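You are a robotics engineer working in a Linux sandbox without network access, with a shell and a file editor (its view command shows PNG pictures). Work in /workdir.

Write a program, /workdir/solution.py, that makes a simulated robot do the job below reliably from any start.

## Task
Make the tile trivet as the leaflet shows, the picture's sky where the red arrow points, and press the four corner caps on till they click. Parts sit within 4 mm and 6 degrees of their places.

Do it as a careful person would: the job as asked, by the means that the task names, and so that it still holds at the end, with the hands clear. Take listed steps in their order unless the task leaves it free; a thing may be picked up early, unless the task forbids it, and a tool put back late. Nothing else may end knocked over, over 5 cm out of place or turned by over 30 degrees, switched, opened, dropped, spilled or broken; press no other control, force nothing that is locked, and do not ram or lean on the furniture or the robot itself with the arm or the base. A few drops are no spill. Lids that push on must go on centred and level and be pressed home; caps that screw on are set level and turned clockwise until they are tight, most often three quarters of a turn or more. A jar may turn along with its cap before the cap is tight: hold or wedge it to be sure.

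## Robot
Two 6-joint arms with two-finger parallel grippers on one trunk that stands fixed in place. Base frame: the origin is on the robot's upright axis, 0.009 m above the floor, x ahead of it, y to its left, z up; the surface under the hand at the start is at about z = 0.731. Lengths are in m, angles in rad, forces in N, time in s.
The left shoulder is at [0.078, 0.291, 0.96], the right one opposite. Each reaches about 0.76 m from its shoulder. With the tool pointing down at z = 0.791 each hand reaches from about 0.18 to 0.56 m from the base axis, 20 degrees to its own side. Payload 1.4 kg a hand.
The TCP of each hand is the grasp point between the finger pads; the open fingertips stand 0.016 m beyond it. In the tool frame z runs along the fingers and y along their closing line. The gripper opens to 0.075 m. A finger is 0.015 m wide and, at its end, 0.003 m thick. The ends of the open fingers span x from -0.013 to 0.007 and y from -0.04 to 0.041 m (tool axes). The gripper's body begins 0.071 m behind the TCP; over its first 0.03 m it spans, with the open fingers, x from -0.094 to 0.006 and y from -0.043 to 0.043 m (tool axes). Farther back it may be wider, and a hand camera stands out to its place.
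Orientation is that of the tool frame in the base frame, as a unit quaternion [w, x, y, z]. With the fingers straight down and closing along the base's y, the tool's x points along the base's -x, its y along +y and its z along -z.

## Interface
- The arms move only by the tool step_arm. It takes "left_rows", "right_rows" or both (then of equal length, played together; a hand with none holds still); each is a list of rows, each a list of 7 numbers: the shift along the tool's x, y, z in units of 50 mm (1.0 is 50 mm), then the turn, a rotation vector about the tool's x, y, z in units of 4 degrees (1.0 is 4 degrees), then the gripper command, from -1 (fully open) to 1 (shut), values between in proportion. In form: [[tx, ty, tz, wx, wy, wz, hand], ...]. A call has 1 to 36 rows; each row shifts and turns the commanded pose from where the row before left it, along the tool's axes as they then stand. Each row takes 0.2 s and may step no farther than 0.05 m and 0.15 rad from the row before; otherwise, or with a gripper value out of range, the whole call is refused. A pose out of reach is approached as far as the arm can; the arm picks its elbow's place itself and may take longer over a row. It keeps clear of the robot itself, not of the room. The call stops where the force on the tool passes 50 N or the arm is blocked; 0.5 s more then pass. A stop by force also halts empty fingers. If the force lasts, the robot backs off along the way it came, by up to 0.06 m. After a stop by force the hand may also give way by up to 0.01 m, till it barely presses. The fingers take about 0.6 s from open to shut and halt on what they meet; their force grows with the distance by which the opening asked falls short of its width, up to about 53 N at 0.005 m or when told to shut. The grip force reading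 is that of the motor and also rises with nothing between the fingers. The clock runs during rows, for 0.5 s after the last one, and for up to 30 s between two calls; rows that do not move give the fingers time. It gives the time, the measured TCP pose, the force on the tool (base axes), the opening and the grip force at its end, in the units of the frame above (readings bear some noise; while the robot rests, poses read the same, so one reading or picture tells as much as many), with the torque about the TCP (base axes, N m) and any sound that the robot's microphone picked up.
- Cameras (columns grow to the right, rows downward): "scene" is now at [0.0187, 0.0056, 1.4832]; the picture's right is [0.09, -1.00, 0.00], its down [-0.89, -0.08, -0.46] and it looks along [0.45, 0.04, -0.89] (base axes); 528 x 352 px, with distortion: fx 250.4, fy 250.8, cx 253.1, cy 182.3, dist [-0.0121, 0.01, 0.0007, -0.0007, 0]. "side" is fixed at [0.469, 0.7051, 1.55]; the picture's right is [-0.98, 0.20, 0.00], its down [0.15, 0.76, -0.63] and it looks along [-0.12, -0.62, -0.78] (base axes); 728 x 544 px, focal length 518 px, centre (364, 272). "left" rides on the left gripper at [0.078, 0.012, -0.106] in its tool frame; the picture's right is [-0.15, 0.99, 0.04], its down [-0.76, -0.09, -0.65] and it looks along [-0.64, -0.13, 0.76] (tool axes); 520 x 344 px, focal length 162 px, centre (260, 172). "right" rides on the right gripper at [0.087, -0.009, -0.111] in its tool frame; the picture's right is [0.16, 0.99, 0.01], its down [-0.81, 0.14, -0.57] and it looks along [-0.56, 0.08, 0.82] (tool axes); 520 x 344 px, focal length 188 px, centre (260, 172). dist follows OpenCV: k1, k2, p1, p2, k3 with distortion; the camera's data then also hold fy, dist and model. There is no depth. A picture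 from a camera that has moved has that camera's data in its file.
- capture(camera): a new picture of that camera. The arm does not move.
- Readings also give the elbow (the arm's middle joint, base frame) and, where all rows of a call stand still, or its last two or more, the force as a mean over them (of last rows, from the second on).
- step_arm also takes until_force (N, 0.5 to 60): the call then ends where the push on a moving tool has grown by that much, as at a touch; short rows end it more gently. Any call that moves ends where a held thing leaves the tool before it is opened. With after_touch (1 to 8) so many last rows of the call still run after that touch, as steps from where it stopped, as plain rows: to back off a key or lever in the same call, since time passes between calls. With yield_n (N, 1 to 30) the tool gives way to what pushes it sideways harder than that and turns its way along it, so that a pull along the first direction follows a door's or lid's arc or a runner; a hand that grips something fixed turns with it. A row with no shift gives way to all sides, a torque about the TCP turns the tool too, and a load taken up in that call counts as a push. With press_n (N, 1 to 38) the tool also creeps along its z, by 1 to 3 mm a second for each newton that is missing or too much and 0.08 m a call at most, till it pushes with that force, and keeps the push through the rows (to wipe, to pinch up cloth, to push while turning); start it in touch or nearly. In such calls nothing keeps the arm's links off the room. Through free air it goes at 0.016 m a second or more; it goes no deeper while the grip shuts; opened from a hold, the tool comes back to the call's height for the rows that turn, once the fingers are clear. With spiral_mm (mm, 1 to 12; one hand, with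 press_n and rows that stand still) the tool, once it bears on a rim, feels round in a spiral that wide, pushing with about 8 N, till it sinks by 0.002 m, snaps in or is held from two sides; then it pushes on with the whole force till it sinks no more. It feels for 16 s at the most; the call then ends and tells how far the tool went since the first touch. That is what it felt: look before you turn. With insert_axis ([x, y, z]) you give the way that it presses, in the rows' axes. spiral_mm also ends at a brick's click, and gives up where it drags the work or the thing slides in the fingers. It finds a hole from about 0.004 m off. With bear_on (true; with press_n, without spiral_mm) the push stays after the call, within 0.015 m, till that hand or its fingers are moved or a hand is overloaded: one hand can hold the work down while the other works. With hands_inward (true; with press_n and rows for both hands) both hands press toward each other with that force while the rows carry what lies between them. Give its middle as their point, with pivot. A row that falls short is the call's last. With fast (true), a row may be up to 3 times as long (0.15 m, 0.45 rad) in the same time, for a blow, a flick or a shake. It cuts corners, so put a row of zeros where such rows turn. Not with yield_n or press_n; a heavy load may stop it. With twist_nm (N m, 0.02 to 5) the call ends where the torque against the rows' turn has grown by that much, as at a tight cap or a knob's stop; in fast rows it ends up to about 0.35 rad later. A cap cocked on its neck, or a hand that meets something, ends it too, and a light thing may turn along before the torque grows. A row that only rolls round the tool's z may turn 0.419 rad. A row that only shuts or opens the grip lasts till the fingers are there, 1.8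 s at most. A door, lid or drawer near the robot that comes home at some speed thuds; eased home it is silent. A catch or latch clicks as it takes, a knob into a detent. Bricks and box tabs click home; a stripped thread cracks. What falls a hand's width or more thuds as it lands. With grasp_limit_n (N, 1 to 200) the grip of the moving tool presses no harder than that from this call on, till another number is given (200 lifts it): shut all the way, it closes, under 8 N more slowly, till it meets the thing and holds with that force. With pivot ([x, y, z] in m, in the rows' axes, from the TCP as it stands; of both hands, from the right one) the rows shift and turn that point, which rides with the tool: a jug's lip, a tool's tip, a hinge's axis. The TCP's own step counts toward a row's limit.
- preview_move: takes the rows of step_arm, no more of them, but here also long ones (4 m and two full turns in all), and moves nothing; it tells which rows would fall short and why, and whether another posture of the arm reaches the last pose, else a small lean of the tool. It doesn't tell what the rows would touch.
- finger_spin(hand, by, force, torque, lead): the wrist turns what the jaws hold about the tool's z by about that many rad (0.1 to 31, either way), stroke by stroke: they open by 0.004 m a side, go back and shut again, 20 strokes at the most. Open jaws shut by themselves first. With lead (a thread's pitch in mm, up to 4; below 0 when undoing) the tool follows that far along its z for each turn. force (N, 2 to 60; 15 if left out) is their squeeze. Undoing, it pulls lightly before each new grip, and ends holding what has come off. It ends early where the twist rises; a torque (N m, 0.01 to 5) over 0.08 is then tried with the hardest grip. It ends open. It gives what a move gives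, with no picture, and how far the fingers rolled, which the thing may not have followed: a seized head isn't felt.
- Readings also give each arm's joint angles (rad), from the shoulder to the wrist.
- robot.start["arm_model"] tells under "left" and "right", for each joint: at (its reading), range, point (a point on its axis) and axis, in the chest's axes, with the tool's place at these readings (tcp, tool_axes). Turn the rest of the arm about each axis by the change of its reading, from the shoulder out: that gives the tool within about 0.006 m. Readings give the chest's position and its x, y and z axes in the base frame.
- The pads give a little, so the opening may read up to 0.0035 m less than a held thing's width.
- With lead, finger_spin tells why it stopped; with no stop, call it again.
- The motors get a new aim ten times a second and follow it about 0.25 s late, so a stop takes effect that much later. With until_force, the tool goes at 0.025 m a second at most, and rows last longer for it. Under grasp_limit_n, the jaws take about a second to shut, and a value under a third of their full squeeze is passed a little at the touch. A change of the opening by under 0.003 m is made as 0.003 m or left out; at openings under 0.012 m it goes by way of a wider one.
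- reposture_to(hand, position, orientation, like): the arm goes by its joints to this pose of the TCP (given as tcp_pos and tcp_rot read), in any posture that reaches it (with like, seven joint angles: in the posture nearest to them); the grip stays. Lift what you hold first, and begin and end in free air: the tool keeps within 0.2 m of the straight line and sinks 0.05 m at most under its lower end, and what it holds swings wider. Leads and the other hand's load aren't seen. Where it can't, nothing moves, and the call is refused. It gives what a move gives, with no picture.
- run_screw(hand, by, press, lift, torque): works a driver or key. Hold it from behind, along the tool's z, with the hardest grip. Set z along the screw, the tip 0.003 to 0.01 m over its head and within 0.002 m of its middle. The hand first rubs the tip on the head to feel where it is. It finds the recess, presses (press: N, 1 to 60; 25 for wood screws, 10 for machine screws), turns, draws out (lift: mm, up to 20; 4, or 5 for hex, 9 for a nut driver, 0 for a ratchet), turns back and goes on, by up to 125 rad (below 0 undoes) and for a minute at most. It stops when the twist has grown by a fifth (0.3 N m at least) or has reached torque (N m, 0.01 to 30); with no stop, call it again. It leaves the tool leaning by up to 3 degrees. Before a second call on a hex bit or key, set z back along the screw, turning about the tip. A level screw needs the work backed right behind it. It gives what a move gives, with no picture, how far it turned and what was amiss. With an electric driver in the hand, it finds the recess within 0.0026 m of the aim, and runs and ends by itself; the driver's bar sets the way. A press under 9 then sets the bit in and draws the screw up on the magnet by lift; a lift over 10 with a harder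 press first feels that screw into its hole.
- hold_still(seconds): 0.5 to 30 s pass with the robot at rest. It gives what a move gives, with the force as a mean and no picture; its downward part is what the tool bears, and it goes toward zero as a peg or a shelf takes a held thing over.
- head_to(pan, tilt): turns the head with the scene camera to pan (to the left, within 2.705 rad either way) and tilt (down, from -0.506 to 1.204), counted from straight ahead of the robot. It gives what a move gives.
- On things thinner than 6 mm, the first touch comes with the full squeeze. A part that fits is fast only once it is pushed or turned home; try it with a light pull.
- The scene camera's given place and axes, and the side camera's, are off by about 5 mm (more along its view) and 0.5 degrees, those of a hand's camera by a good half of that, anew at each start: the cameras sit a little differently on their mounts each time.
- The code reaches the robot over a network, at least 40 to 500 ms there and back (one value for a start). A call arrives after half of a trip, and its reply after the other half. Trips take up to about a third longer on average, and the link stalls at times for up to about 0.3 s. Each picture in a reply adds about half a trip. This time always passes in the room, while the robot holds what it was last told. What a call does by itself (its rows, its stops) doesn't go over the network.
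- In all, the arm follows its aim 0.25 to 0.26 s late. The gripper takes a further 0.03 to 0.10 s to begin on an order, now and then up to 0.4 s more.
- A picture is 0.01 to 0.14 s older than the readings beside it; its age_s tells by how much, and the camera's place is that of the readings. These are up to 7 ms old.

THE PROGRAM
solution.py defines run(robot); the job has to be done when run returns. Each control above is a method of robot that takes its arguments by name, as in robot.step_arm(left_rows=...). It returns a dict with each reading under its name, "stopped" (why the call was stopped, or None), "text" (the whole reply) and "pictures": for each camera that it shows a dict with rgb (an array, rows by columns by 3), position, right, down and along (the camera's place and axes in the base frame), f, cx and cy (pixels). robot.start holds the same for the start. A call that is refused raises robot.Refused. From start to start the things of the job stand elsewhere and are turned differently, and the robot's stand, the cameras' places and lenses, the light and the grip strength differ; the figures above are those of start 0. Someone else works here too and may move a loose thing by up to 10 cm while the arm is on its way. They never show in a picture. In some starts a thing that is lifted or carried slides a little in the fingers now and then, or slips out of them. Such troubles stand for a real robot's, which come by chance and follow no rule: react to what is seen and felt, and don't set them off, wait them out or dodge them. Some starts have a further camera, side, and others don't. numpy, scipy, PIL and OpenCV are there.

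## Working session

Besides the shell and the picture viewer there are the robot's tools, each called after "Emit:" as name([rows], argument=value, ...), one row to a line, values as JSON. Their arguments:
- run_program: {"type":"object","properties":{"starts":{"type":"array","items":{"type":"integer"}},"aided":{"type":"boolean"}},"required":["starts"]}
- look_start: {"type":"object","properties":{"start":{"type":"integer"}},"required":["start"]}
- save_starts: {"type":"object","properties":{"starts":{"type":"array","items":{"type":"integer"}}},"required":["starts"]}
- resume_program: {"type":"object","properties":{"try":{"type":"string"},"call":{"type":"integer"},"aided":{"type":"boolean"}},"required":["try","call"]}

Start 0 reads:
time_s: 0.0
left_tcp_pos: [0.2896, 0.1663, 0.9855]
left_tcp_rot: [-0.002, 0.0, 1.0, -0.001]
left_contact_force: [0.7, 0.6, -0.1]
left_wrist_torque: [0.01, 0.0, 0.01]
left_width: 0.075
left_grip_force: 0.1
left_joint angles: [0.452, 0.124, 0.0, 1.672, 1.347, 1.567, 0.454]
left_elbow: [0.1071, 0.2773, 1.222]
right_tcp_pos: [0.3159, -0.1058, 0.9476]
right_tcp_rot: [-0.001, -0.002, 1.0, 0.004]
right_contact_force: [0.2, 0.1, -0.5]
right_wrist_torque: [0.01, 0.03, 0.0]
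right_width: 0.075
right_grip_force: 0.1
right_joint angles: [0.571, 0.328, 0.0, 1.571, 1.239, 1.562, 0.567]
right_elbow: [0.1481, -0.2429, 1.2101]
chest position: [-0.0001, 0.0001, 0.9601]
chest axes: [[1.0, 0.0, 0.0], [0.0, 1.0, 0.0], [0.0, 0.0, 1.0]]
head pan, tilt: [0.087, 1.096]
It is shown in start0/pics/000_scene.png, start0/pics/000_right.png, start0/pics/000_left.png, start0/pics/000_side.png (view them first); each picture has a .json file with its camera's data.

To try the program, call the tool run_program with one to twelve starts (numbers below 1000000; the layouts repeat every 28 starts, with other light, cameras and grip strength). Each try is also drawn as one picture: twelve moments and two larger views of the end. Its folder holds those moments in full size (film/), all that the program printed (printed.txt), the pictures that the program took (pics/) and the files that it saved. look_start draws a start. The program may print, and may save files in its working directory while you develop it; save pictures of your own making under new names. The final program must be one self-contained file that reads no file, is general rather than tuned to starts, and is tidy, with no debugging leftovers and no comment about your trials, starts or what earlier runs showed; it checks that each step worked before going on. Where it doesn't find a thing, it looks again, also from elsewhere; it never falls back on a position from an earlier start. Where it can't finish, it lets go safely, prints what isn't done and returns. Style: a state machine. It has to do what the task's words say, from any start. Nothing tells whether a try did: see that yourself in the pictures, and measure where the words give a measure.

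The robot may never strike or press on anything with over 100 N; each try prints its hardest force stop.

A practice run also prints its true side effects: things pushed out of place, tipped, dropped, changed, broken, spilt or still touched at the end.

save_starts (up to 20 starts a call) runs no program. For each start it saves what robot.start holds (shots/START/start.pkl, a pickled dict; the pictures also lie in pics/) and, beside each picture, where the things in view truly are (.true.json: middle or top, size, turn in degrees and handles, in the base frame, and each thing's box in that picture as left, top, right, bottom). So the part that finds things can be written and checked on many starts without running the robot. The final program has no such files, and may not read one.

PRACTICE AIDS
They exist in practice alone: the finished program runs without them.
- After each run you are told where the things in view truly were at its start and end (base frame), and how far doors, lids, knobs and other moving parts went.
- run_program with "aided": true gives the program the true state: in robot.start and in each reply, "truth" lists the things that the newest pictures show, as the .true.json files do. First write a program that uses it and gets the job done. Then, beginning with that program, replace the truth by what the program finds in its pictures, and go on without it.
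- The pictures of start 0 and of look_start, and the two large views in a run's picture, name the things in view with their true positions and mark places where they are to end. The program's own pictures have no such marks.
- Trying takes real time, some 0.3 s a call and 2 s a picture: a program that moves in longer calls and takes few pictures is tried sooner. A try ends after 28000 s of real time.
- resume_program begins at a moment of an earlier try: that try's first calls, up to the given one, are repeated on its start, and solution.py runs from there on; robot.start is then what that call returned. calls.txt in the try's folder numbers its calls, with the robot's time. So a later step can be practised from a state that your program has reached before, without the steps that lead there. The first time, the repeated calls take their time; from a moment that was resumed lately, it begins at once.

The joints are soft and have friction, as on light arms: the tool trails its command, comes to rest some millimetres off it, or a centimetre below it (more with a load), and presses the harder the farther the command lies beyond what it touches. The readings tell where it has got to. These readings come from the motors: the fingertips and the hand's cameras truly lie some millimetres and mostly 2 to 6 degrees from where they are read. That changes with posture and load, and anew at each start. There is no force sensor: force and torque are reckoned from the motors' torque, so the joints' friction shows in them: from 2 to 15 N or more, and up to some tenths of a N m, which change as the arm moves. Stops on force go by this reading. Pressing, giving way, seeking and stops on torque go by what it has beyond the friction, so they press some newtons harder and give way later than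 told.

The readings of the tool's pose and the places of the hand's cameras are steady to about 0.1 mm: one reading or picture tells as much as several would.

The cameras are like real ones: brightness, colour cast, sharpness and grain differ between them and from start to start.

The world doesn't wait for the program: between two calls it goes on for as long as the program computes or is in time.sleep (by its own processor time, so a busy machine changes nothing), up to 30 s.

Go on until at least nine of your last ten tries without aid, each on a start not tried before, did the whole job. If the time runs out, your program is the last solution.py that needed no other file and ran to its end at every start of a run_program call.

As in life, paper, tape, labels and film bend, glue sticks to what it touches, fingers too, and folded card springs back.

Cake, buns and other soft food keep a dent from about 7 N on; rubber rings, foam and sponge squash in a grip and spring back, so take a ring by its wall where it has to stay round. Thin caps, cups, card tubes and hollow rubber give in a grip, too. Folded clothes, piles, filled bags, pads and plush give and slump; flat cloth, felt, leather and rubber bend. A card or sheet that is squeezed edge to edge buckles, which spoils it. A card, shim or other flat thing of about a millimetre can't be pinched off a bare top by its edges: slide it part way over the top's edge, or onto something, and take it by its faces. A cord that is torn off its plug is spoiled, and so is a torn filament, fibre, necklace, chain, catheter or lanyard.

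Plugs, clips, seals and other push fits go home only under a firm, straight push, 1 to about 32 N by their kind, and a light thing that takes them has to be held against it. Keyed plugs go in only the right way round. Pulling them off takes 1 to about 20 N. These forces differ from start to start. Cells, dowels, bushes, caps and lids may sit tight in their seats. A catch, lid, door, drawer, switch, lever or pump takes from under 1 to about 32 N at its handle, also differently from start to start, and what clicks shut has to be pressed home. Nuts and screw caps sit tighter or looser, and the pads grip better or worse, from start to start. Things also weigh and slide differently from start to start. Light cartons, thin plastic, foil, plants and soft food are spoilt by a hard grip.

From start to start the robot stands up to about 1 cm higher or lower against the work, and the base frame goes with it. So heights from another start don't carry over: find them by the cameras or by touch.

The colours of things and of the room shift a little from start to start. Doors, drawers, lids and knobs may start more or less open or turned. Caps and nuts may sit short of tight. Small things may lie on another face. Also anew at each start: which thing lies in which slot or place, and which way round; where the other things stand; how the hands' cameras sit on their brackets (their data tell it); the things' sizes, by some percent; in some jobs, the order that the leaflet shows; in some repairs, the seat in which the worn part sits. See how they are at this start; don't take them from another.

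```bash
cd /workdir; ls -laR . | head -50; cat start0/pics/*.json; nproc; free -g; python3 -c "import cv2, scipy, numpy; print(cv2.__version__, scipy.__version__, numpy.__version__)"; python3 --version
```

```text
.:
total 16
drwxr-xr-x  4 agent agent 4096 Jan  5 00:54 .
drwxr-xr-x 22 root  root  4096 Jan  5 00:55 ..
drwxr-xr-x  2 agent agent 4096 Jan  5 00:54 pics
drwxr-xr-x  3 agent agent 4096 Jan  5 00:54 start0

./pics:
total 8
drwxr-xr-x 2 agent agent 4096 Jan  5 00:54 .
drwxr-xr-x 4 agent agent 4096 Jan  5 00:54 ..

./start0:
total 12
drwxr-xr-x 3 agent agent 4096 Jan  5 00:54 .
drwxr-xr-x 4 agent agent 4096 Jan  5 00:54 ..
drwxr-xr-x 2 agent agent 4096 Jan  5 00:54 pics

./start0/pics:
total 1376
drwxr-xr-x 2 agent agent   4096 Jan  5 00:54 .
drwxr-xr-x 3 agent agent   4096 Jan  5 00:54 ..
-rw-r--r-- 1 agent agent    200 Jan  1  1970 000_left.json
-rw-r--r-- 1 agent agent 271364 Jan  1  1970 000_left.png
-rw-r--r-- 1 agent agent    199 Jan  1  1970 000_right.json
-rw-r--r-- 1 agent agent 279102 Jan  1  1970 000_right.png
-rw-r--r-- 1 agent agent    275 Jan  1  1970 000_scene.json
-rw-r--r-- 1 agent agent 244285 Jan  1  1970 000_scene.png
-rw-r--r-- 1 agent agent    194 Jan  1  1970 000_side.json
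-rw-r--r-- 1 agent agent 578502 Jan  1  1970 000_side.png
{"position": [0.2111, 0.1794, 1.0905], "right": [0.1485, 0.9879, -0.0453], "down": [0.7592, -0.0845, 0.6454], "along": [0.6338, -0.1303, -0.7625], "f": 162.3, "cx": 260.0, "cy": 172.0, "age_s": 0.032}{"position": [0.2278, -0.1162, 1.0585], "right": [-0.1597, 0.9872, -0.0034], "down": [0.8119, 0.1332, 0.5684], "along": [0.5615, 0.0881, -0.8228], "f": 187.9, "cx": 260.0, "cy": 172.0, "age_s": 0.04}{"position": [0.0187, 0.0056, 1.4832], "right": [0.0868, -0.9962, 0.0], "down": [-0.8864, -0.0772, -0.4565], "along": [0.4548, 0.0396, -0.8897], "f": 250.4, "cx": 253.1, "cy": 182.3, "fy": 250.8, "dist": [-0.0121, 0.01, 0.0007, -0.0007, 0], "model": "radial", "age_s": 0.045}{"position": [0.469, 0.7051, 1.55], "right": [-0.9806, 0.1962, 0.0], "down": [0.1523, 0.7613, -0.6302], "along": [-0.1236, -0.618, -0.7764], "f": 518.5, "cx": 364.0, "cy": 272.0, "age_s": 0.064}2
               total        used        free      shared  buff/cache   available
Mem:               3           0           3           0           0           3
Swap:              0           0           0
4.12.0 1.16.1 2.3.5
Python 3.13.15
```

View /workdir/start0/pics/000_scene.png

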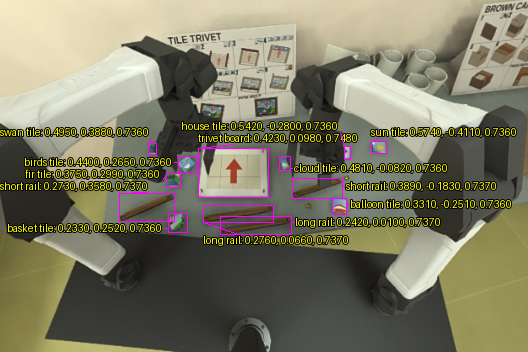

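View /workdir/start0/pics/000_right.png

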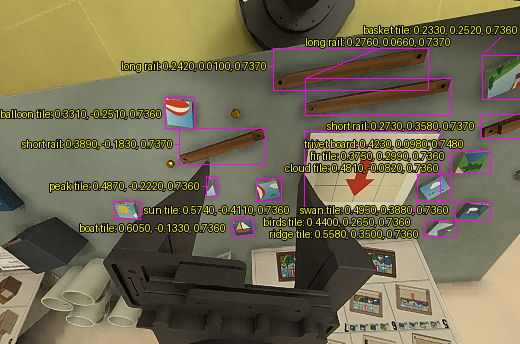

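View /workdir/start0/pics/000_left.png

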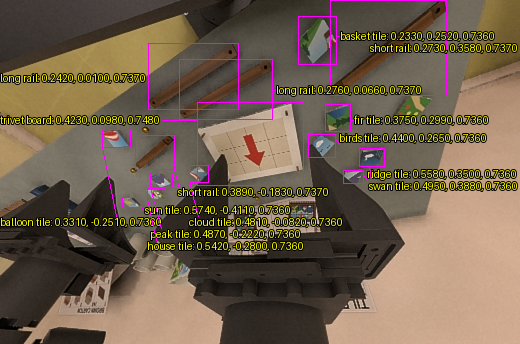

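View /workdir/start0/pics/000_side.png

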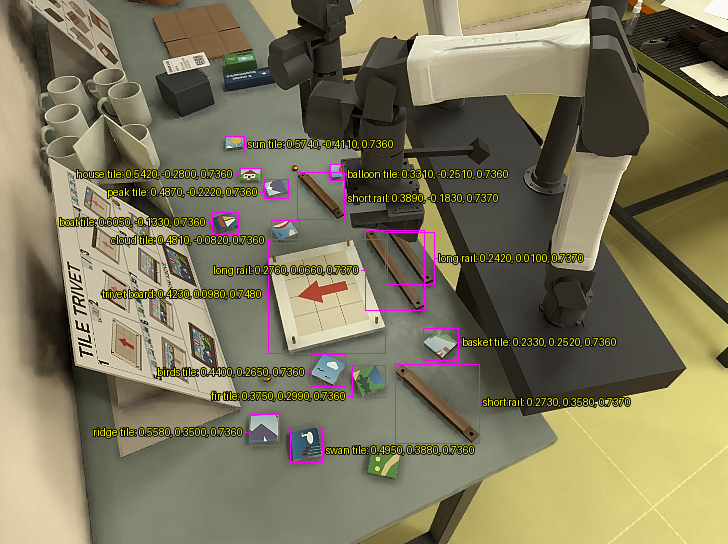

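Emit:
save_starts(starts=[0,1,2,3,4,5,6,7,8,9,10,11,12,13,14,15,16,17,18,19])

```text
shots/0: start.pkl, pics/000_scene.true.json, pics/000_right.true.json, pics/000_left.true.json, pics/000_side.true.json
shots/1: start.pkl, pics/000_scene.true.json, pics/000_right.true.json, pics/000_left.true.json, pics/000_side.true.json
shots/2: start.pkl, pics/000_scene.true.json, pics/000_right.true.json, pics/000_left.true.json, pics/000_side.true.json
shots/3: start.pkl, pics/000_scene.true.json, pics/000_right.true.json, pics/000_left.true.json, pics/000_side.true.json
shots/4: start.pkl, pics/000_scene.true.json, pics/000_right.true.json, pics/000_left.true.json, pics/000_side.true.json
shots/5: start.pkl, pics/000_scene.true.json, pics/000_right.true.json, pics/000_left.true.json, pics/000_side.true.json
shots/6: start.pkl, pics/000_scene.true.json, pics/000_right.true.json, pics/000_left.true.json, pics/000_side.true.json
shots/7: start.pkl, pics/000_scene.true.json, pics/000_right.true.json, pics/000_left.true.json, pics/000_side.true.json
shots/8: start.pkl, pics/000_scene.true.json, pics/000_right.true.json, pics/000_left.true.json, pics/000_side.true.json
shots/9: start.pkl, pics/000_scene.true.json, pics/000_right.true.json, pics/000_left.true.json, pics/000_side.true.json
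shots/10: start.pkl, pics/000_scene.true.json, pics/000_right.true.json, pics/000_left.true.json, pics/000_side.true.json
shots/11: start.pkl, pics/000_scene.true.json, pics/000_right.true.json, pics/000_left.true.json, pics/000_side.true.json
shots/12: start.pkl, pics/000_scene.true.json, pics/000_right.true.json, pics/000_left.true.json, pics/000_side.true.json
shots/13: start.pkl, pics/000_scene.true.json, pics/000_right.true.json, pics/000_left.true.json, pics/000_side.true.json
shots/14: start.pkl, pics/000_scene.true.json, pics/000_right.true.json, pics/000_left.true.json, pics/000_side.true.json
shots/15: start.pkl, pics/000_scene.true.json, pics/000_right.true.json, pics/000_left.true.json, pics/000_side.true.json
shots/16: start.pkl, pics/000_scene.true.json, pics/000_right.true.json, pics/000_left.true.json, pics/000_side.true.json
shots/17: start.pkl, pics/000_scene.true.json, pics/000_right.true.json, pics/000_left.true.json, pics/000_side.true.json
shots/18: start.pkl, pics/000_scene.true.json, pics/000_right.true.json, pics/000_left.true.json, pics/000_side.true.json
shots/19: start.pkl, pics/000_scene.true.json, pics/000_right.true.json, pics/000_left.true.json, pics/000_side.true.json
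```

```bash
cd /workdir; ls shots/0 shots/0/pics; cat shots/0/pics/000_side.true.json; echo; python3 -c "
import pickle
d=pickle.load(open('shots/0/start.pkl','rb'))
for k,v in d.items():
    if k=='pictures':
        for c,p in v.items(): print(c,{a:(b if a!='rgb' else b.shape) for a,b in p.items()})
    else: print(k,':',v)
"
```

```text
shots/0:
pics
start.pkl

shots/0/pics:
000_left.json
000_left.png
000_left.true.json
000_right.json
000_right.png
000_right.true.json
000_scene.json
000_scene.png
000_scene.true.json
000_side.json
000_side.png
000_side.true.json
{"time_s": 0.0, "things": [{"name": "trivet board", "centre": [0.423, 0.098, 0.748], "size": [0.225, 0.18, 0.033], "yaw": -85.0, "tilt": 0, "foot_top_z": [0.731, 0.764], "box": [268, 239, 385, 353]}, {"name": "short rail", "centre": [0.273, 0.358, 0.737], "size": [0.173, 0.019, 0.013], "yaw": -58.0, "tilt": 0, "foot_top_z": [0.731, 0.744], "box": [395, 364, 479, 443]}, {"name": "long rail", "centre": [0.242, 0.01, 0.737], "size": [0.217, 0.019, 0.013], "yaw": -75.0, "tilt": 0, "foot_top_z": [0.731, 0.744], "box": [387, 232, 434, 284]}, {"name": "short rail", "centre": [0.389, -0.183, 0.737], "size": [0.173, 0.019, 0.013], "yaw": -66.0, "tilt": 0, "foot_top_z": [0.731, 0.744], "box": [297, 172, 344, 219]}, {"name": "long rail", "centre": [0.276, 0.066, 0.737], "size": [0.217, 0.019, 0.013], "yaw": -75.0, "tilt": 0, "foot_top_z": [0.731, 0.744], "box": [365, 230, 424, 310]}, {"name": "sun tile", "centre": [0.574, -0.411, 0.736], "size": [0.044, 0.044, 0.009], "yaw": 89.0, "tilt": 0, "foot_top_z": [0.731, 0.74], "box": [225, 136, 244, 151]}, {"name": "cloud tile", "centre": [0.481, -0.082, 0.736], "size": [0.044, 0.044, 0.009], "yaw": -70.0, "tilt": 0, "foot_top_z": [0.731, 0.74], "box": [271, 220, 299, 243]}, {"name":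 "balloon tile", "centre": [0.331, -0.251, 0.736], "size": [0.044, 0.044, 0.009], "yaw": -4.0, "tilt": 0, "foot_top_z": [0.731, 0.74], "box": [330, 164, 343, 180]}, {"name": "birds tile", "centre": [0.44, 0.265, 0.736], "size": [0.044, 0.044, 0.009], "yaw": 141.0, "tilt": 0, "foot_top_z": [0.731, 0.74], "box": [311, 354, 345, 386]}, {"name": "peak tile", "centre": [0.487, -0.222, 0.736], "size": [0.044, 0.044, 0.009], "yaw": -78.0, "tilt": 0, "foot_top_z": [0.731, 0.74], "box": [264, 179, 288, 198]}, {"name": "ridge tile", "centre": [0.558, 0.35, 0.736], "size": [0.044, 0.044, 0.009], "yaw": 174.0, "tilt": 0, "foot_top_z": [0.731, 0.74], "box": [249, 414, 279, 445]}, {"name": "basket tile", "centre": [0.233, 0.252, 0.736], "size": [0.044, 0.044, 0.009], "yaw": -57.0, "tilt": 0, "foot_top_z": [0.731, 0.74], "box": [423, 328, 458, 360]}, {"name": "house tile", "centre": [0.542, -0.28, 0.736], "size": [0.044, 0.044, 0.009], "yaw": 170.0, "tilt": 0, "foot_top_z": [0.731, 0.74], "box": [239, 168, 261, 183]}, {"name": "swan tile", "centre": [0.495, 0.388, 0.736], "size": [0.044, 0.044, 0.009], "yaw": -90.0, "tilt": 0, "foot_top_z": [0.731, 0.74], "box": [290, 427, 322, 462]}, {"name": "boat tile", "centre": [0.605, -0.133, 0.736], "size": [0.044, 0.044, 0.009], "yaw": 106.0, "tilt": 0, "foot_top_z": [0.731, 0.74], "box": [212, 212, 238, 234]}, {"name": "fir tile", "centre": [0.375, 0.299, 0.736], "size": [0.044, 0.044, 0.009], "yaw": 11.0, "tilt": 0, "foot_top_z": [0.731, 0.74], "box": [352, 365, 385, 397]}]}
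stopped : None
text : time_s: 0.0
left_tcp_pos: [0.2896, 0.1663, 0.9855]
left_tcp_rot: [-0.002, 0.0, 1.0, -0.001]
left_contact_force: [0.7, 0.6, -0.1]
left_wrist_torque: [0.01, 0.0, 0.01]
left_width: 0.075
left_grip_force: 0.1
left_joint angles: [0.452, 0.124, 0.0, 1.672, 1.347, 1.567, 0.454]
left_elbow: [0.1071, 0.2773, 1.222]
right_tcp_pos: [0.3159, -0.1058, 0.9476]
right_tcp_rot: [-0.001, -0.002, 1.0, 0.004]
right_contact_force: [0.2, 0.1, -0.5]
right_wrist_torque: [0.01, 0.03, 0.0]
right_width: 0.075
right_grip_force: 0.1
right_joint angles: [0.571, 0.328, 0.0, 1.571, 1.239, 1.562, 0.567]
right_elbow: [0.1481, -0.2429, 1.2101]
chest position: [-0.0001, 0.0001, 0.9601]
chest axes: [[1.0, 0.0, 0.0], [0.0, 1.0, 0.0], [0.0, 0.0, 1.0]]
head pan, tilt: [0.087, 1.096]
time_s : 0.0
left_tcp_pos : [0.2896, 0.1663, 0.9855]
left_tcp_rot : [-0.002, 0.0, 1.0, -0.001]
left_contact_force : [0.7, 0.6, -0.1]
left_wrist_torque : [0.01, 0.0, 0.01]
left_width : 0.075
left_grip_force : 0.1
left_joint angles : [0.452, 0.124, 0.0, 1.672, 1.347, 1.567, 0.454]
left_elbow : [0.1071, 0.2773, 1.222]
right_tcp_pos : [0.3159, -0.1058, 0.9476]
right_tcp_rot : [-0.001, -0.002, 1.0, 0.004]
right_contact_force : [0.2, 0.1, -0.5]
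right_wrist_torque : [0.01, 0.03, 0.0]
right_width : 0.075
right_grip_force : 0.1
right_joint angles : [0.571, 0.328, 0.0, 1.571, 1.239, 1.562, 0.567]
right_elbow : [0.1481, -0.2429, 1.2101]
chest position : [-0.0001, 0.0001, 0.9601]
chest axes : [[1.0, 0.0, 0.0], [0.0, 1.0, 0.0], [0.0, 0.0, 1.0]]
head pan, tilt : [0.087, 1.096]
scene {'position': array([0.0187, 0.0056, 1.4832]), 'right': array([ 0.0868, -0.9962,  0.    ]), 'down': array([-0.8864, -0.0772, -0.4565]), 'along': array([ 0.4548,  0.0396, -0.8897]), 'f': 250.4, 'cx': 253.1, 'cy': 182.3, 'fy': 250.8, 'dist': array([-0.0121,  0.01  ,  0.0007, -0.0007,  0.    ]), 'model': 'radial', 'age_s': 0.045, 'rgb': (352, 528, 3)}
right {'position': array([ 0.2278, -0.1162,  1.0585]), 'right': array([-0.1597,  0.9872, -0.0034]), 'down': array([0.8119, 0.1332, 0.5684]), 'along': array([ 0.5615,  0.0881, -0.8228]), 'f': 187.9, 'cx': 260.0, 'cy': 172.0, 'age_s': 0.04, 'rgb': (344, 520, 3)}
left {'position': array([0.2111, 0.1794, 1.0905]), 'right': array([ 0.1485,  0.9879, -0.0453]), 'down': array([ 0.7592, -0.0845,  0.6454]), 'along': array([ 0.6338, -0.1303, -0.7625]), 'f': 162.3, 'cx': 260.0, 'cy': 172.0, 'age_s': 0.032, 'rgb': (344, 520, 3)}
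side {'position': array([0.469 , 0.7051, 1.55  ]), 'right': array([-0.9806,  0.1962,  0.    ]), 'down': array([ 0.1523,  0.7613, -0.6302]), 'along': array([-0.1236, -0.618 , -0.7764]), 'f': 518.5, 'cx': 364.0, 'cy': 272.0, 'age_s': 0.064, 'rgb': (544, 728, 3)}
arm_model : {'left': {'at': [0.45274, 0.12444, 0.0, 1.67185, 1.34792, 1.56696, 0.45344], 'range': [[-2.58309, 3.01942], [-1.53589, 2.05949], [0.0, 0.0], [0.03491, 3.05433], [-1.53589, 1.53589], [0.03491, 3.10669], [-2.05949, 2.05949]], 'point': [[0.06, 0.3, -0.0409], [0.078, 0.2912, 0.0], [0.078, 0.2912, 0.0], [0.1074, 0.2769, 0.262], [0.3342, 0.1666, 0.2657], [0.3696, 0.1494, 0.1916], [0.3339, 0.1666, 0.1564]], 'axis': [[0.0, 0.0, -1.0], [0.4374, 0.8993, 0.0], [0.0, 0.0, 0.0], [0.4374, 0.8993, 0.0], [0.4374, 0.8993, 0.0], [0.8993, -0.4374, -0.0027], [0.0041, 0.0023, 1.0]], 'slides': [False, False, False, False, False, False, False], 'tcp': [0.2894, 0.1663, 0.0255], 'tool_axes': [[-1.0, -0.0008, 0.0041], [-0.0008, 1.0, -0.0023], [-0.0041, -0.0023, -1.0]]}, 'right': {'at': [0.57037, 0.32847, 0.0, 1.56992, 1.23936, 1.56207, 0.56776], 'range': [[-2.58309, 3.01942], [-1.53589, 2.05949], [0.0, 0.0], [0.03491, 3.05433], [-1.53589, 1.53589], [0.03491, 3.10669], [-2.05949, 2.05949]], 'point': [[0.06, -0.3, -0.0409], [0.0768, -0.2892, 0.0], [0.0768, -0.2892, 0.0], [0.1485, -0.2432, 0.2499], [0.36, -0.1075, 0.2279], [0.3935, -0.086, 0.154], [0.3602, -0.107, 0.1186]], 'axis': [[0.0, 0.0, 1.0], [-0.54, 0.8417, 0.0], [0.0, 0.0, 0.0], [-0.54, 0.8417, 0.0], [-0.54, 0.8417, 0.0], [-0.8417, -0.54, -0.0039], [-0.0014, 0.0094, -1.0]], 'slides': [False, False, False, False, False, False, False], 'tcp': [0.316, -0.1059, -0.0124], 'tool_axes': [[-1.0, -0.0027, 0.0014], [-0.0026, 1.0, 0.0094], [-0.0014, 0.0094, -1.0]]}}
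```

Emit:
save_starts(starts=[20,21,22,23,24,25,26,27,28,29,30,31,32,33,34,35,36,37,38,39])

```text
shots/20: start.pkl, pics/000_scene.true.json, pics/000_right.true.json, pics/000_left.true.json, pics/000_side.true.json
shots/21: start.pkl, pics/000_scene.true.json, pics/000_right.true.json, pics/000_left.true.json, pics/000_side.true.json
shots/22: start.pkl, pics/000_scene.true.json, pics/000_right.true.json, pics/000_left.true.json, pics/000_side.true.json
shots/23: start.pkl, pics/000_scene.true.json, pics/000_right.true.json, pics/000_left.true.json, pics/000_side.true.json
shots/24: start.pkl, pics/000_scene.true.json, pics/000_right.true.json, pics/000_left.true.json, pics/000_side.true.json
shots/25: start.pkl, pics/000_scene.true.json, pics/000_right.true.json, pics/000_left.true.json, pics/000_side.true.json
shots/26: start.pkl, pics/000_scene.true.json, pics/000_right.true.json, pics/000_left.true.json, pics/000_side.true.json
shots/27: start.pkl, pics/000_scene.true.json, pics/000_right.true.json, pics/000_left.true.json, pics/000_side.true.json
shots/28: start.pkl, pics/000_scene.true.json, pics/000_right.true.json, pics/000_left.true.json, pics/000_side.true.json
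shots/29: start.pkl, pics/000_scene.true.json, pics/000_right.true.json, pics/000_left.true.json, pics/000_side.true.json
shots/30: start.pkl, pics/000_scene.true.json, pics/000_right.true.json, pics/000_left.true.json, pics/000_side.true.json
shots/31: start.pkl, pics/000_scene.true.json, pics/000_right.true.json, pics/000_left.true.json, pics/000_side.true.json
shots/32: start.pkl, pics/000_scene.true.json, pics/000_right.true.json, pics/000_left.true.json, pics/000_side.true.json
shots/33: start.pkl, pics/000_scene.true.json, pics/000_right.true.json, pics/000_left.true.json, pics/000_side.true.json
shots/34: start.pkl, pics/000_scene.true.json, pics/000_right.true.json, pics/000_left.true.json, pics/000_side.true.json
shots/35: start.pkl, pics/000_scene.true.json, pics/000_right.true.json, pics/000_left.true.json, pics/000_side.true.json
shots/36: start.pkl, pics/000_scene.true.json, pics/000_right.true.json, pics/000_left.true.json, pics/000_side.true.json
shots/37: start.pkl, pics/000_scene.true.json, pics/000_right.true.json, pics/000_left.true.json, pics/000_side.true.json
shots/38: start.pkl, pics/000_scene.true.json, pics/000_right.true.json, pics/000_left.true.json, pics/000_side.true.json
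shots/39: start.pkl, pics/000_scene.true.json, pics/000_right.true.json, pics/000_left.true.json, pics/000_side.true.json
```

```bash
cd /workdir; mkdir -p dev v; cat > dev/common.py <<'E'
import pickle, json, glob, numpy as np, cv2
def load(s): return pickle.load(open(f'/workdir/shots/{s}/start.pkl','rb'))
def truth(s):
    T={}
    for f in glob.glob(f'/workdir/shots/{s}/pics/*.true.json'):
        for t in json.load(open(f))['things']:
            T[(t['name'],tuple(t['centre']))]=t
    return list(T.values())
def save(n,im): cv2.imwrite(f'/workdir/v/{n}.png',np.ascontiguousarray(im[...,::-1]) if im.ndim==3 else im)
def up(im,k,i=cv2.INTER_CUBIC): return cv2.resize(im,None,fx=k,fy=k,interpolation=i)
def grid(ims,n):
    h=max(i.shape[0] for i in ims); w=max(i.shape[1] for i in ims)
    r=(len(ims)+n-1)//n
    o=np.zeros((r*h,n*w,3),np.uint8)
    for k,i in enumerate(ims):
        if i.ndim==2: i=np.dstack([i]*3)
        o[k//n*h:k//n*h+i.shape[0],k%n*w:k%n*w+i.shape[1]]=i
    return o
E
cd dev; python3 -c "
from common import *
for s in range(40):
    d=load(s); T=truth(s)
    print(s,[(c,p['rgb'].shape[:2],p['f'],'dist' in p) for c,p in d['pictures'].items()], d['head pan, tilt'])
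    b=[t for t in T if 'board' in t['name']]
    print('   ',len(T),[(t['centre'],t['size'],t['yaw'],t['foot_top_z']) for t in b], sorted(set((t['name'].split()[-1],tuple(t['size'])) for t in T)))
print(sorted(set(t['name'] for s in range(40) for t in truth(s))))
d=load(0)
save('a',up(d['pictures']['scene']['rgb'][10:150,150:320],6))
save('b',up(np.rot90(d['pictures']['side']['rgb'][150:430,30:260],-1).copy(),4))
"
```

```text
0 [('scene', (352, 528), 250.4, True), ('right', (344, 520), 187.9, False), ('left', (344, 520), 162.3, False), ('side', (544, 728), 518.5, False)] [0.087, 1.096]
    16 [([0.423, 0.098, 0.748], [0.225, 0.18, 0.033], -85.0, [0.731, 0.764])] [('board', (0.225, 0.18, 0.033)), ('rail', (0.173, 0.019, 0.013)), ('rail', (0.217, 0.019, 0.013)), ('tile', (0.044, 0.044, 0.009))]
1 [('scene', (352, 528), 244.8, True), ('right', (344, 520), 184.9, False), ('left', (344, 520), 193.9, False), ('side', (544, 728), 515.7, False)] [0.216, 1.073]
    16 [([0.496, 0.086, 0.751], [0.246, 0.197, 0.037], -78.0, [0.733, 0.769])] [('board', (0.246, 0.197, 0.037)), ('rail', (0.189, 0.02, 0.014)), ('rail', (0.238, 0.02, 0.014)), ('tile', (0.049, 0.049, 0.01))]
2 [('scene', (352, 528), 248.0, True), ('right', (344, 520), 191.3, False), ('left', (344, 520), 172.4, False), ('side', (544, 728), 494.2, False)] [0.056, 1.065]
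    16 [([0.531, -0.01, 0.763], [0.249, 0.2, 0.037], -81.0, [0.744, 0.781])] [('board', (0.249, 0.2, 0.037)), ('rail', (0.191, 0.021, 0.014)), ('rail', (0.241, 0.021, 0.014)), ('tile', (0.049, 0.049, 0.01))]
3 [('scene', (352, 528), 226.6, True), ('right', (344, 520), 183.3, False), ('left', (344, 520), 192.9, False), ('side', (544, 728), 638.4, False)] [0.016, 1.094]
    16 [([0.524, 0.058, 0.748], [0.231, 0.185, 0.034], -51.0, [0.731, 0.765])] [('board', (0.231, 0.185, 0.034)), ('rail', (0.177, 0.019, 0.013)), ('rail', (0.223, 0.019, 0.013)), ('tile', (0.046, 0.046, 0.01))]
4 [('scene', (352, 528), 268.4, True), ('right', (344, 520), 176.4, False), ('left', (344, 520), 172.4, False), ('side', (544, 728), 470.4, False)] [-0.236, 1.075]
    16 [([0.473, -0.072, 0.761], [0.253, 0.203, 0.038], -92.0, [0.742, 0.779])] [('board', (0.253, 0.203, 0.038)), ('rail', (0.194, 0.021, 0.015)), ('rail', (0.245, 0.021, 0.015)), ('tile', (0.05, 0.05, 0.01))]
5 [('scene', (352, 528), 255.7, True), ('right', (344, 520), 190.1, False), ('left', (344, 520), 160.9, False), ('side', (544, 728), 669.2, False)] [-0.093, 1.091]
    16 [([0.494, -0.057, 0.757], [0.262, 0.21, 0.039], 100.0, [0.737, 0.776])] [('board', (0.262, 0.21, 0.039)), ('rail', (0.201, 0.022, 0.015)), ('rail', (0.253, 0.022, 0.015)), ('tile', (0.052, 0.052, 0.011))]
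6 [('scene', (352, 528), 266.9, True), ('right', (344, 520), 173.5, False), ('left', (344, 520), 184.4, False), ('side', (544, 728), 711.0, False)] [-0.159, 1.101]
    16 [([0.501, -0.016, 0.753], [0.251, 0.201, 0.037], -83.0, [0.734, 0.771])] [('board', (0.251, 0.201, 0.037)), ('rail', (0.193, 0.021, 0.014)), ('rail', (0.243, 0.021, 0.014)), ('tile', (0.05, 0.05, 0.01))]
7 [('scene', (352, 528), 252.4, True), ('right', (344, 520), 165.5, False), ('left', (344, 520), 170.5, False), ('side', (544, 728), 598.9, False)] [-0.206, 1.098]
    16 [([0.452, -0.037, 0.76], [0.235, 0.189, 0.035], -104.0, [0.742, 0.777])] [('board', (0.235, 0.189, 0.035)), ('rail', (0.181, 0.019, 0.014)), ('rail', (0.228, 0.019, 0.014)), ('tile', (0.047, 0.047, 0.01))]
8 [('scene', (352, 528), 275.3, True), ('right', (344, 520), 172.4, False), ('left', (344, 520), 164.3, False), ('side', (544, 728), 544.8, False)] [-0.11, 1.066]
    16 [([0.455, -0.083, 0.758], [0.232, 0.186, 0.034], -84.0, [0.741, 0.775])] [('board', (0.232, 0.186, 0.034)), ('rail', (0.178, 0.019, 0.013)), ('rail', (0.224, 0.019, 0.013)), ('tile', (0.046, 0.046, 0.01))]
9 [('scene', (352, 528), 278.8, True), ('right', (344, 520), 173.2, False), ('left', (344, 520), 184.2, False), ('side', (544, 728), 579.0, False)] [-0.284, 0.955]
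    16 [([0.501, -0.082, 0.752], [0.244, 0.196, 0.036], -83.0, [0.734, 0.77])] [('board', (0.244, 0.196, 0.036)), ('rail', (0.188, 0.02, 0.014)), ('rail', (0.236, 0.02, 0.014)), ('tile', (0.048, 0.048, 0.01))]
10 [('scene', (352, 528), 222.3, True), ('right', (344, 520), 181.1, False), ('left', (344, 520), 195.2, False), ('side', (544, 728), 599.3, False)] [-0.209, 0.988]
    16 [([0.45, -0.06, 0.757], [0.238, 0.191, 0.035], -82.0, [0.739, 0.774])] [('board', (0.238, 0.191, 0.035)), ('rail', (0.183, 0.02, 0.014)), ('rail', (0.23, 0.02, 0.014)), ('tile', (0.047, 0.047, 0.01))]
11 [('scene', (352, 528), 237.1, True), ('right', (344, 520), 160.5, False), ('left', (344, 520), 187.4, False), ('side', (544, 728), 747.3, False)] [-0.134, 1.072]
    16 [([0.492, -0.069, 0.75], [0.248, 0.199, 0.037], -105.0, [0.732, 0.768])] [('board', (0.248, 0.199, 0.037)), ('rail', (0.191, 0.02, 0.014)), ('rail', (0.24, 0.02, 0.014)), ('tile', (0.049, 0.049, 0.01))]
12 [('scene', (352, 528), 254.3, True), ('right', (344, 520), 201.8, False), ('left', (344, 520), 183.2, False), ('side', (544, 728), 611.8, False)] [-0.209, 1.058]
    16 [([0.509, -0.063, 0.761], [0.238, 0.191, 0.035], 166.0, [0.743, 0.779])] [('board', (0.238, 0.191, 0.035)), ('rail', (0.183, 0.02, 0.014)), ('rail', (0.23, 0.02, 0.014)), ('tile', (0.047, 0.047, 0.01))]
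13 [('scene', (352, 528), 278.1, True), ('right', (344, 520), 193.7, False), ('left', (344, 520), 164.7, False), ('side', (544, 728), 572.5, False)] [-0.361, 1.056]
    16 [([0.517, -0.186, 0.765], [0.237, 0.19, 0.035], -103.0, [0.747, 0.782])] [('board', (0.237, 0.19, 0.035)), ('rail', (0.182, 0.02, 0.014)), ('rail', (0.229, 0.02, 0.014)), ('tile', (0.047, 0.047, 0.01))]
14 [('scene', (352, 528), 223.1, True), ('right', (344, 520), 192.6, False), ('left', (344, 520), 182.2, False), ('side', (544, 728), 607.7, False)] [0.028, 1.056]
    16 [([0.537, -0.007, 0.759], [0.228, 0.183, 0.034], -77.0, [0.742, 0.776])] [('board', (0.228, 0.183, 0.034)), ('rail', (0.175, 0.019, 0.013)), ('rail', (0.221, 0.019, 0.013)), ('tile', (0.045, 0.045, 0.009))]
15 [('scene', (352, 528), 281.1, True), ('right', (344, 520), 161.8, False), ('left', (344, 520), 197.7, False), ('side', (544, 728), 626.6, False)] [-0.297, 1.108]
    16 [([0.407, -0.103, 0.762], [0.256, 0.205, 0.038], -104.0, [0.743, 0.781])] [('board', (0.256, 0.205, 0.038)), ('rail', (0.196, 0.021, 0.015)), ('rail', (0.247, 0.021, 0.015)), ('tile', (0.051, 0.051, 0.011))]
16 [('scene', (352, 528), 218.6, True), ('right', (344, 520), 200.3, False), ('left', (344, 520), 172.8, False), ('side', (544, 728), 747.3, False)] [-0.274, 1.115]
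    16 [([0.411, -0.205, 0.749], [0.236, 0.189, 0.035], -101.0, [0.731, 0.766])] [('board', (0.236, 0.189, 0.035)), ('rail', (0.181, 0.019, 0.014)), ('rail', (0.228, 0.019, 0.014)), ('tile', (0.047, 0.047, 0.01))]
17 [('scene', (352, 528), 258.9, True), ('right', (344, 520), 166.8, False), ('left', (344, 520), 172.8, False), ('side', (544, 728), 554.0, False)] [0.209, 1.059]
    16 [([0.486, 0.057, 0.759], [0.226, 0.181, 0.033], -84.0, [0.742, 0.776])] [('board', (0.226, 0.181, 0.033)), ('rail', (0.173, 0.019, 0.013)), ('rail', (0.218, 0.019, 0.013)), ('tile', (0.045, 0.045, 0.009))]
18 [('scene', (352, 528), 291.9, True), ('right', (344, 520), 194.9, False), ('left', (344, 520), 175.3, False), ('side', (544, 728), 608.8, False)] [0.068, 1.079]
    16 [([0.508, 0.046, 0.751], [0.261, 0.209, 0.039], -86.0, [0.731, 0.77])] [('board', (0.261, 0.209, 0.039)), ('rail', (0.201, 0.022, 0.015)), ('rail', (0.253, 0.022, 0.015)), ('tile', (0.052, 0.052, 0.011))]
19 [('scene', (352, 528), 294.3, True), ('right', (344, 520), 166.7, False), ('left', (344, 520), 179.0, False), ('side', (544, 728), 672.1, False)] [-0.005, 1.037]
    16 [([0.482, -0.108, 0.754], [0.24, 0.193, 0.036], -81.0, [0.736, 0.772])] [('board', (0.24, 0.193, 0.036)), ('rail', (0.185, 0.02, 0.014)), ('rail', (0.232, 0.02, 0.014)), ('tile', (0.048, 0.048, 0.01))]
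20 [('scene', (352, 528), 310.9, True), ('right', (344, 520), 175.8, False), ('left', (344, 520), 165.1, False), ('side', (544, 728), 584.2, False)] [0.077, 1.075]
    16 [([0.517, 0.107, 0.754], [0.238, 0.191, 0.035], -91.0, [0.736, 0.771])] [('board', (0.238, 0.191, 0.035)), ('rail', (0.183, 0.02, 0.014)), ('rail', (0.23, 0.02, 0.014)), ('tile', (0.047, 0.047, 0.01))]
21 [('scene', (352, 528), 211.5, True), ('right', (344, 520), 195.5, False), ('left', (344, 520), 180.7, False), ('side', (544, 728), 606.0, False)] [0.098, 1.087]
    16 [([0.463, 0.075, 0.76], [0.256, 0.205, 0.038], -91.0, [0.741, 0.779])] [('board', (0.256, 0.205, 0.038)), ('rail', (0.196, 0.021, 0.015)), ('rail', (0.247, 0.021, 0.015)), ('tile', (0.051, 0.051, 0.011))]
22 [('scene', (352, 528), 223.1, True), ('right', (344, 520), 191.3, False), ('left', (344, 520), 181.4, False), ('side', (544, 728), 747.3, False)] [-0.003, 0.925]
    16 [([0.469, 0.119, 0.752], [0.24, 0.192, 0.036], -83.0, [0.734, 0.77])] [('board', (0.24, 0.192, 0.036)), ('rail', (0.185, 0.02, 0.014)), ('rail', (0.232, 0.02, 0.014)), ('tile', (0.047, 0.047, 0.01))]
23 [('scene', (352, 528), 291.1, True), ('right', (344, 520), 176.4, False), ('left', (344, 520), 165.1, False), ('side', (544, 728), 512.8, False)] [0.157, 1.14]
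    16 [([0.561, 0.066, 0.765], [0.243, 0.195, 0.036], -91.0, [0.747, 0.783])] [('board', (0.243, 0.195, 0.036)), ('rail', (0.187, 0.02, 0.014)), ('rail', (0.235, 0.02, 0.014)), ('tile', (0.048, 0.048, 0.01))]
24 [('scene', (352, 528), 258.4, True), ('right', (344, 520), 164.8, False), ('left', (344, 520), 200.2, False), ('side', (544, 728), 595.9, False)] [0.215, 1.1]
    16 [([0.482, 0.033, 0.754], [0.226, 0.181, 0.033], -91.0, [0.738, 0.771])] [('board', (0.226, 0.181, 0.033)), ('rail', (0.173, 0.019, 0.013)), ('rail', (0.218, 0.019, 0.013)), ('tile', (0.045, 0.045, 0.009))]
25 [('scene', (352, 528), 232.9, True), ('right', (344, 520), 189.1, False), ('left', (344, 520), 168.6, False), ('side', (544, 728), 488.4, False)] [-0.028, 1.065]
    16 [([0.434, 0.04, 0.758], [0.243, 0.195, 0.036], 96.0, [0.74, 0.776])] [('board', (0.243, 0.195, 0.036)), ('rail', (0.187, 0.02, 0.014)), ('rail', (0.235, 0.02, 0.014)), ('tile', (0.048, 0.048, 0.01))]
26 [('scene', (352, 528), 248.8, True), ('right', (344, 520), 178.1, False), ('left', (344, 520), 171.2, False), ('side', (544, 728), 647.4, False)] [-0.056, 1.08]
    16 [([0.452, -0.067, 0.762], [0.233, 0.187, 0.035], -73.0, [0.744, 0.779])] [('board', (0.233, 0.187, 0.035)), ('rail', (0.179, 0.019, 0.013)), ('rail', (0.226, 0.019, 0.013)), ('tile', (0.046, 0.046, 0.01))]
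27 [('scene', (352, 528), 285.2, True), ('right', (344, 520), 179.6, False), ('left', (344, 520), 163.2, False), ('side', (544, 728), 747.3, False)] [0.037, 1.063]
    16 [([0.528, -0.031, 0.749], [0.246, 0.197, 0.036], -79.0, [0.731, 0.768])] [('board', (0.246, 0.197, 0.036)), ('rail', (0.189, 0.02, 0.014)), ('rail', (0.238, 0.02, 0.014)), ('tile', (0.049, 0.049, 0.01))]
28 [('scene', (352, 528), 273.7, True), ('right', (344, 520), 181.7, False), ('left', (344, 520), 163.1, False), ('side', (544, 728), 515.9, False)] [0.195, 1.08]
    16 [([0.423, 0.098, 0.748], [0.225, 0.18, 0.033], -85.0, [0.731, 0.764])] [('board', (0.225, 0.18, 0.033)), ('rail', (0.173, 0.019, 0.013)), ('rail', (0.217, 0.019, 0.013)), ('tile', (0.044, 0.044, 0.009))]
29 [('scene', (352, 528), 259.0, True), ('right', (344, 520), 175.3, False), ('left', (344, 520), 184.8, False), ('side', (544, 728), 547.3, False)] [0.063, 0.956]
    16 [([0.496, 0.086, 0.751], [0.246, 0.197, 0.037], -78.0, [0.733, 0.769])] [('board', (0.246, 0.197, 0.037)), ('rail', (0.189, 0.02, 0.014)), ('rail', (0.238, 0.02, 0.014)), ('tile', (0.049, 0.049, 0.01))]
30 [('scene', (352, 528), 278.9, True), ('right', (344, 520), 177.9, False), ('left', (344, 520), 161.2, False), ('side', (544, 728), 549.7, False)] [0.009, 1.019]
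    16 [([0.531, -0.01, 0.763], [0.249, 0.2, 0.037], -81.0, [0.744, 0.781])] [('board', (0.249, 0.2, 0.037)), ('rail', (0.191, 0.021, 0.014)), ('rail', (0.241, 0.021, 0.014)), ('tile', (0.049, 0.049, 0.01))]
31 [('scene', (352, 528), 263.9, True), ('right', (344, 520), 198.9, False), ('left', (344, 520), 192.1, False), ('side', (544, 728), 747.3, False)] [-0.017, 1.103]
    16 [([0.524, 0.058, 0.748], [0.231, 0.185, 0.034], -51.0, [0.731, 0.765])] [('board', (0.231, 0.185, 0.034)), ('rail', (0.177, 0.019, 0.013)), ('rail', (0.223, 0.019, 0.013)), ('tile', (0.046, 0.046, 0.01))]
32 [('scene', (352, 528), 304.5, True), ('right', (344, 520), 187.3, False), ('left', (344, 520), 196.2, False), ('side', (544, 728), 606.4, False)] [-0.152, 1.068]
    16 [([0.473, -0.072, 0.761], [0.253, 0.203, 0.038], -92.0, [0.742, 0.779])] [('board', (0.253, 0.203, 0.038)), ('rail', (0.194, 0.021, 0.015)), ('rail', (0.245, 0.021, 0.015)), ('tile', (0.05, 0.05, 0.01))]
33 [('scene', (352, 528), 297.0, True), ('right', (344, 520), 187.8, False), ('left', (344, 520), 192.9, False), ('side', (544, 728), 663.6, False)] [-0.049, 1.087]
    16 [([0.494, -0.057, 0.757], [0.262, 0.21, 0.039], 100.0, [0.737, 0.776])] [('board', (0.262, 0.21, 0.039)), ('rail', (0.201, 0.022, 0.015)), ('rail', (0.253, 0.022, 0.015)), ('tile', (0.052, 0.052, 0.011))]
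34 [('scene', (352, 528), 269.5, True), ('right', (344, 520), 200.2, False), ('left', (344, 520), 201.8, False), ('side', (544, 728), 747.3, False)] [-0.042, 1.044]
    16 [([0.501, -0.016, 0.753], [0.251, 0.201, 0.037], -83.0, [0.734, 0.771])] [('board', (0.251, 0.201, 0.037)), ('rail', (0.193, 0.021, 0.014)), ('rail', (0.243, 0.021, 0.014)), ('tile', (0.05, 0.05, 0.01))]
35 [('scene', (352, 528), 229.2, True), ('right', (344, 520), 186.2, False), ('left', (344, 520), 164.6, False), ('side', (544, 728), 563.9, False)] [-0.033, 1.084]
    16 [([0.452, -0.037, 0.76], [0.235, 0.189, 0.035], -104.0, [0.742, 0.777])] [('board', (0.235, 0.189, 0.035)), ('rail', (0.181, 0.019, 0.014)), ('rail', (0.228, 0.019, 0.014)), ('tile', (0.047, 0.047, 0.01))]
36 [('scene', (352, 528), 230.8, True), ('right', (344, 520), 163.6, False), ('left', (344, 520), 189.9, False), ('side', (544, 728), 501.0, False)] [-0.101, 1.084]
    16 [([0.455, -0.083, 0.758], [0.232, 0.186, 0.034], -84.0, [0.741, 0.775])] [('board', (0.232, 0.186, 0.034)), ('rail', (0.178, 0.019, 0.013)), ('rail', (0.224, 0.019, 0.013)), ('tile', (0.046, 0.046, 0.01))]
37 [('scene', (352, 528), 256.9, True), ('right', (344, 520), 165.6, False), ('left', (344, 520), 178.8, False), ('side', (544, 728), 540.6, False)] [-0.073, 1.045]
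    16 [([0.501, -0.082, 0.752], [0.244, 0.196, 0.036], -83.0, [0.734, 0.77])] [('board', (0.244, 0.196, 0.036)), ('rail', (0.188, 0.02, 0.014)), ('rail', (0.236, 0.02, 0.014)), ('tile', (0.048, 0.048, 0.01))]
38 [('scene', (352, 528), 289.5, True), ('right', (344, 520), 201.7, False), ('left', (344, 520), 175.9, False), ('side', (544, 728), 577.2, False)] [-0.213, 1.098]
    16 [([0.45, -0.06, 0.757], [0.238, 0.191, 0.035], -82.0, [0.739, 0.774])] [('board', (0.238, 0.191, 0.035)), ('rail', (0.183, 0.02, 0.014)), ('rail', (0.23, 0.02, 0.014)), ('tile', (0.047, 0.047, 0.01))]
39 [('scene', (352, 528), 231.4, True), ('right', (344, 520), 199.9, False), ('left', (344, 520), 166.2, False), ('side', (544, 728), 747.3, False)] [-0.367, 0.99]
    16 [([0.492, -0.069, 0.75], [0.248, 0.199, 0.037], -105.0, [0.732, 0.768])] [('board', (0.248, 0.199, 0.037)), ('rail', (0.191, 0.02, 0.014)), ('rail', (0.24, 0.02, 0.014)), ('tile', (0.049, 0.049, 0.01))]
['balloon tile', 'basket tile', 'birds tile', 'boat tile', 'cloud tile', 'fir tile', 'house tile', 'long rail', 'peak tile', 'ridge tile', 'short rail', 'sun tile', 'swan tile', 'trivet board']
```

View /workdir/v/a.png

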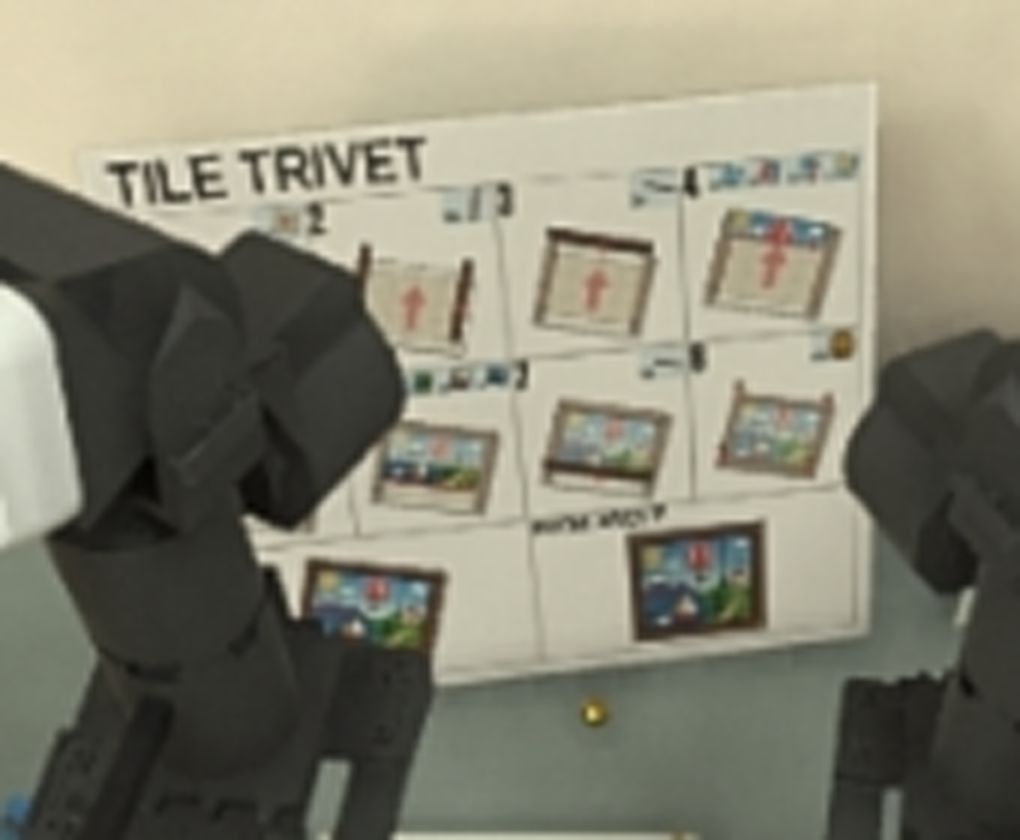

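View /workdir/v/b.png

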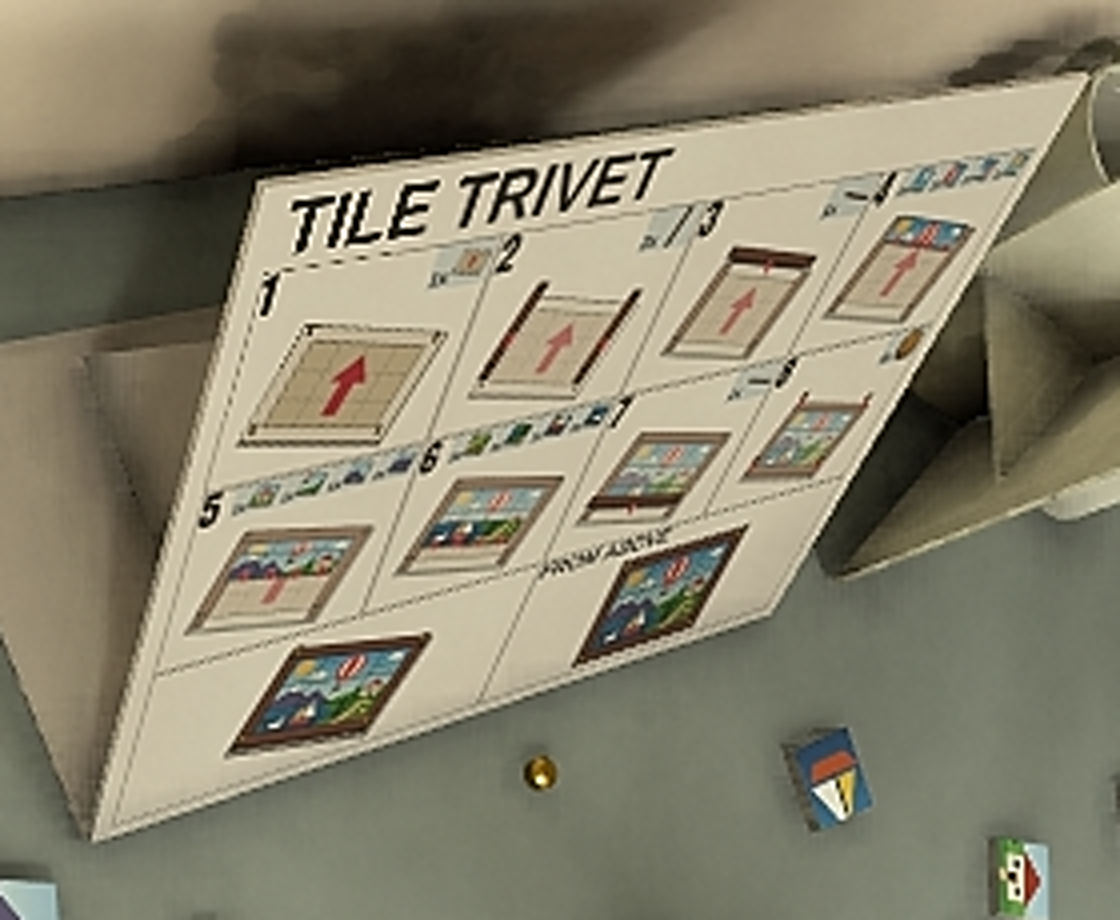

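```bash
cd /workdir/dev; python3 -c "
from common import *
save('a',grid([load(s)['pictures']['side']['rgb'] for s in range(1,7)],3))
save('b',grid([load(s)['pictures']['scene']['rgb'] for s in range(1,17)],4))
"
```

```text
(no output)
```

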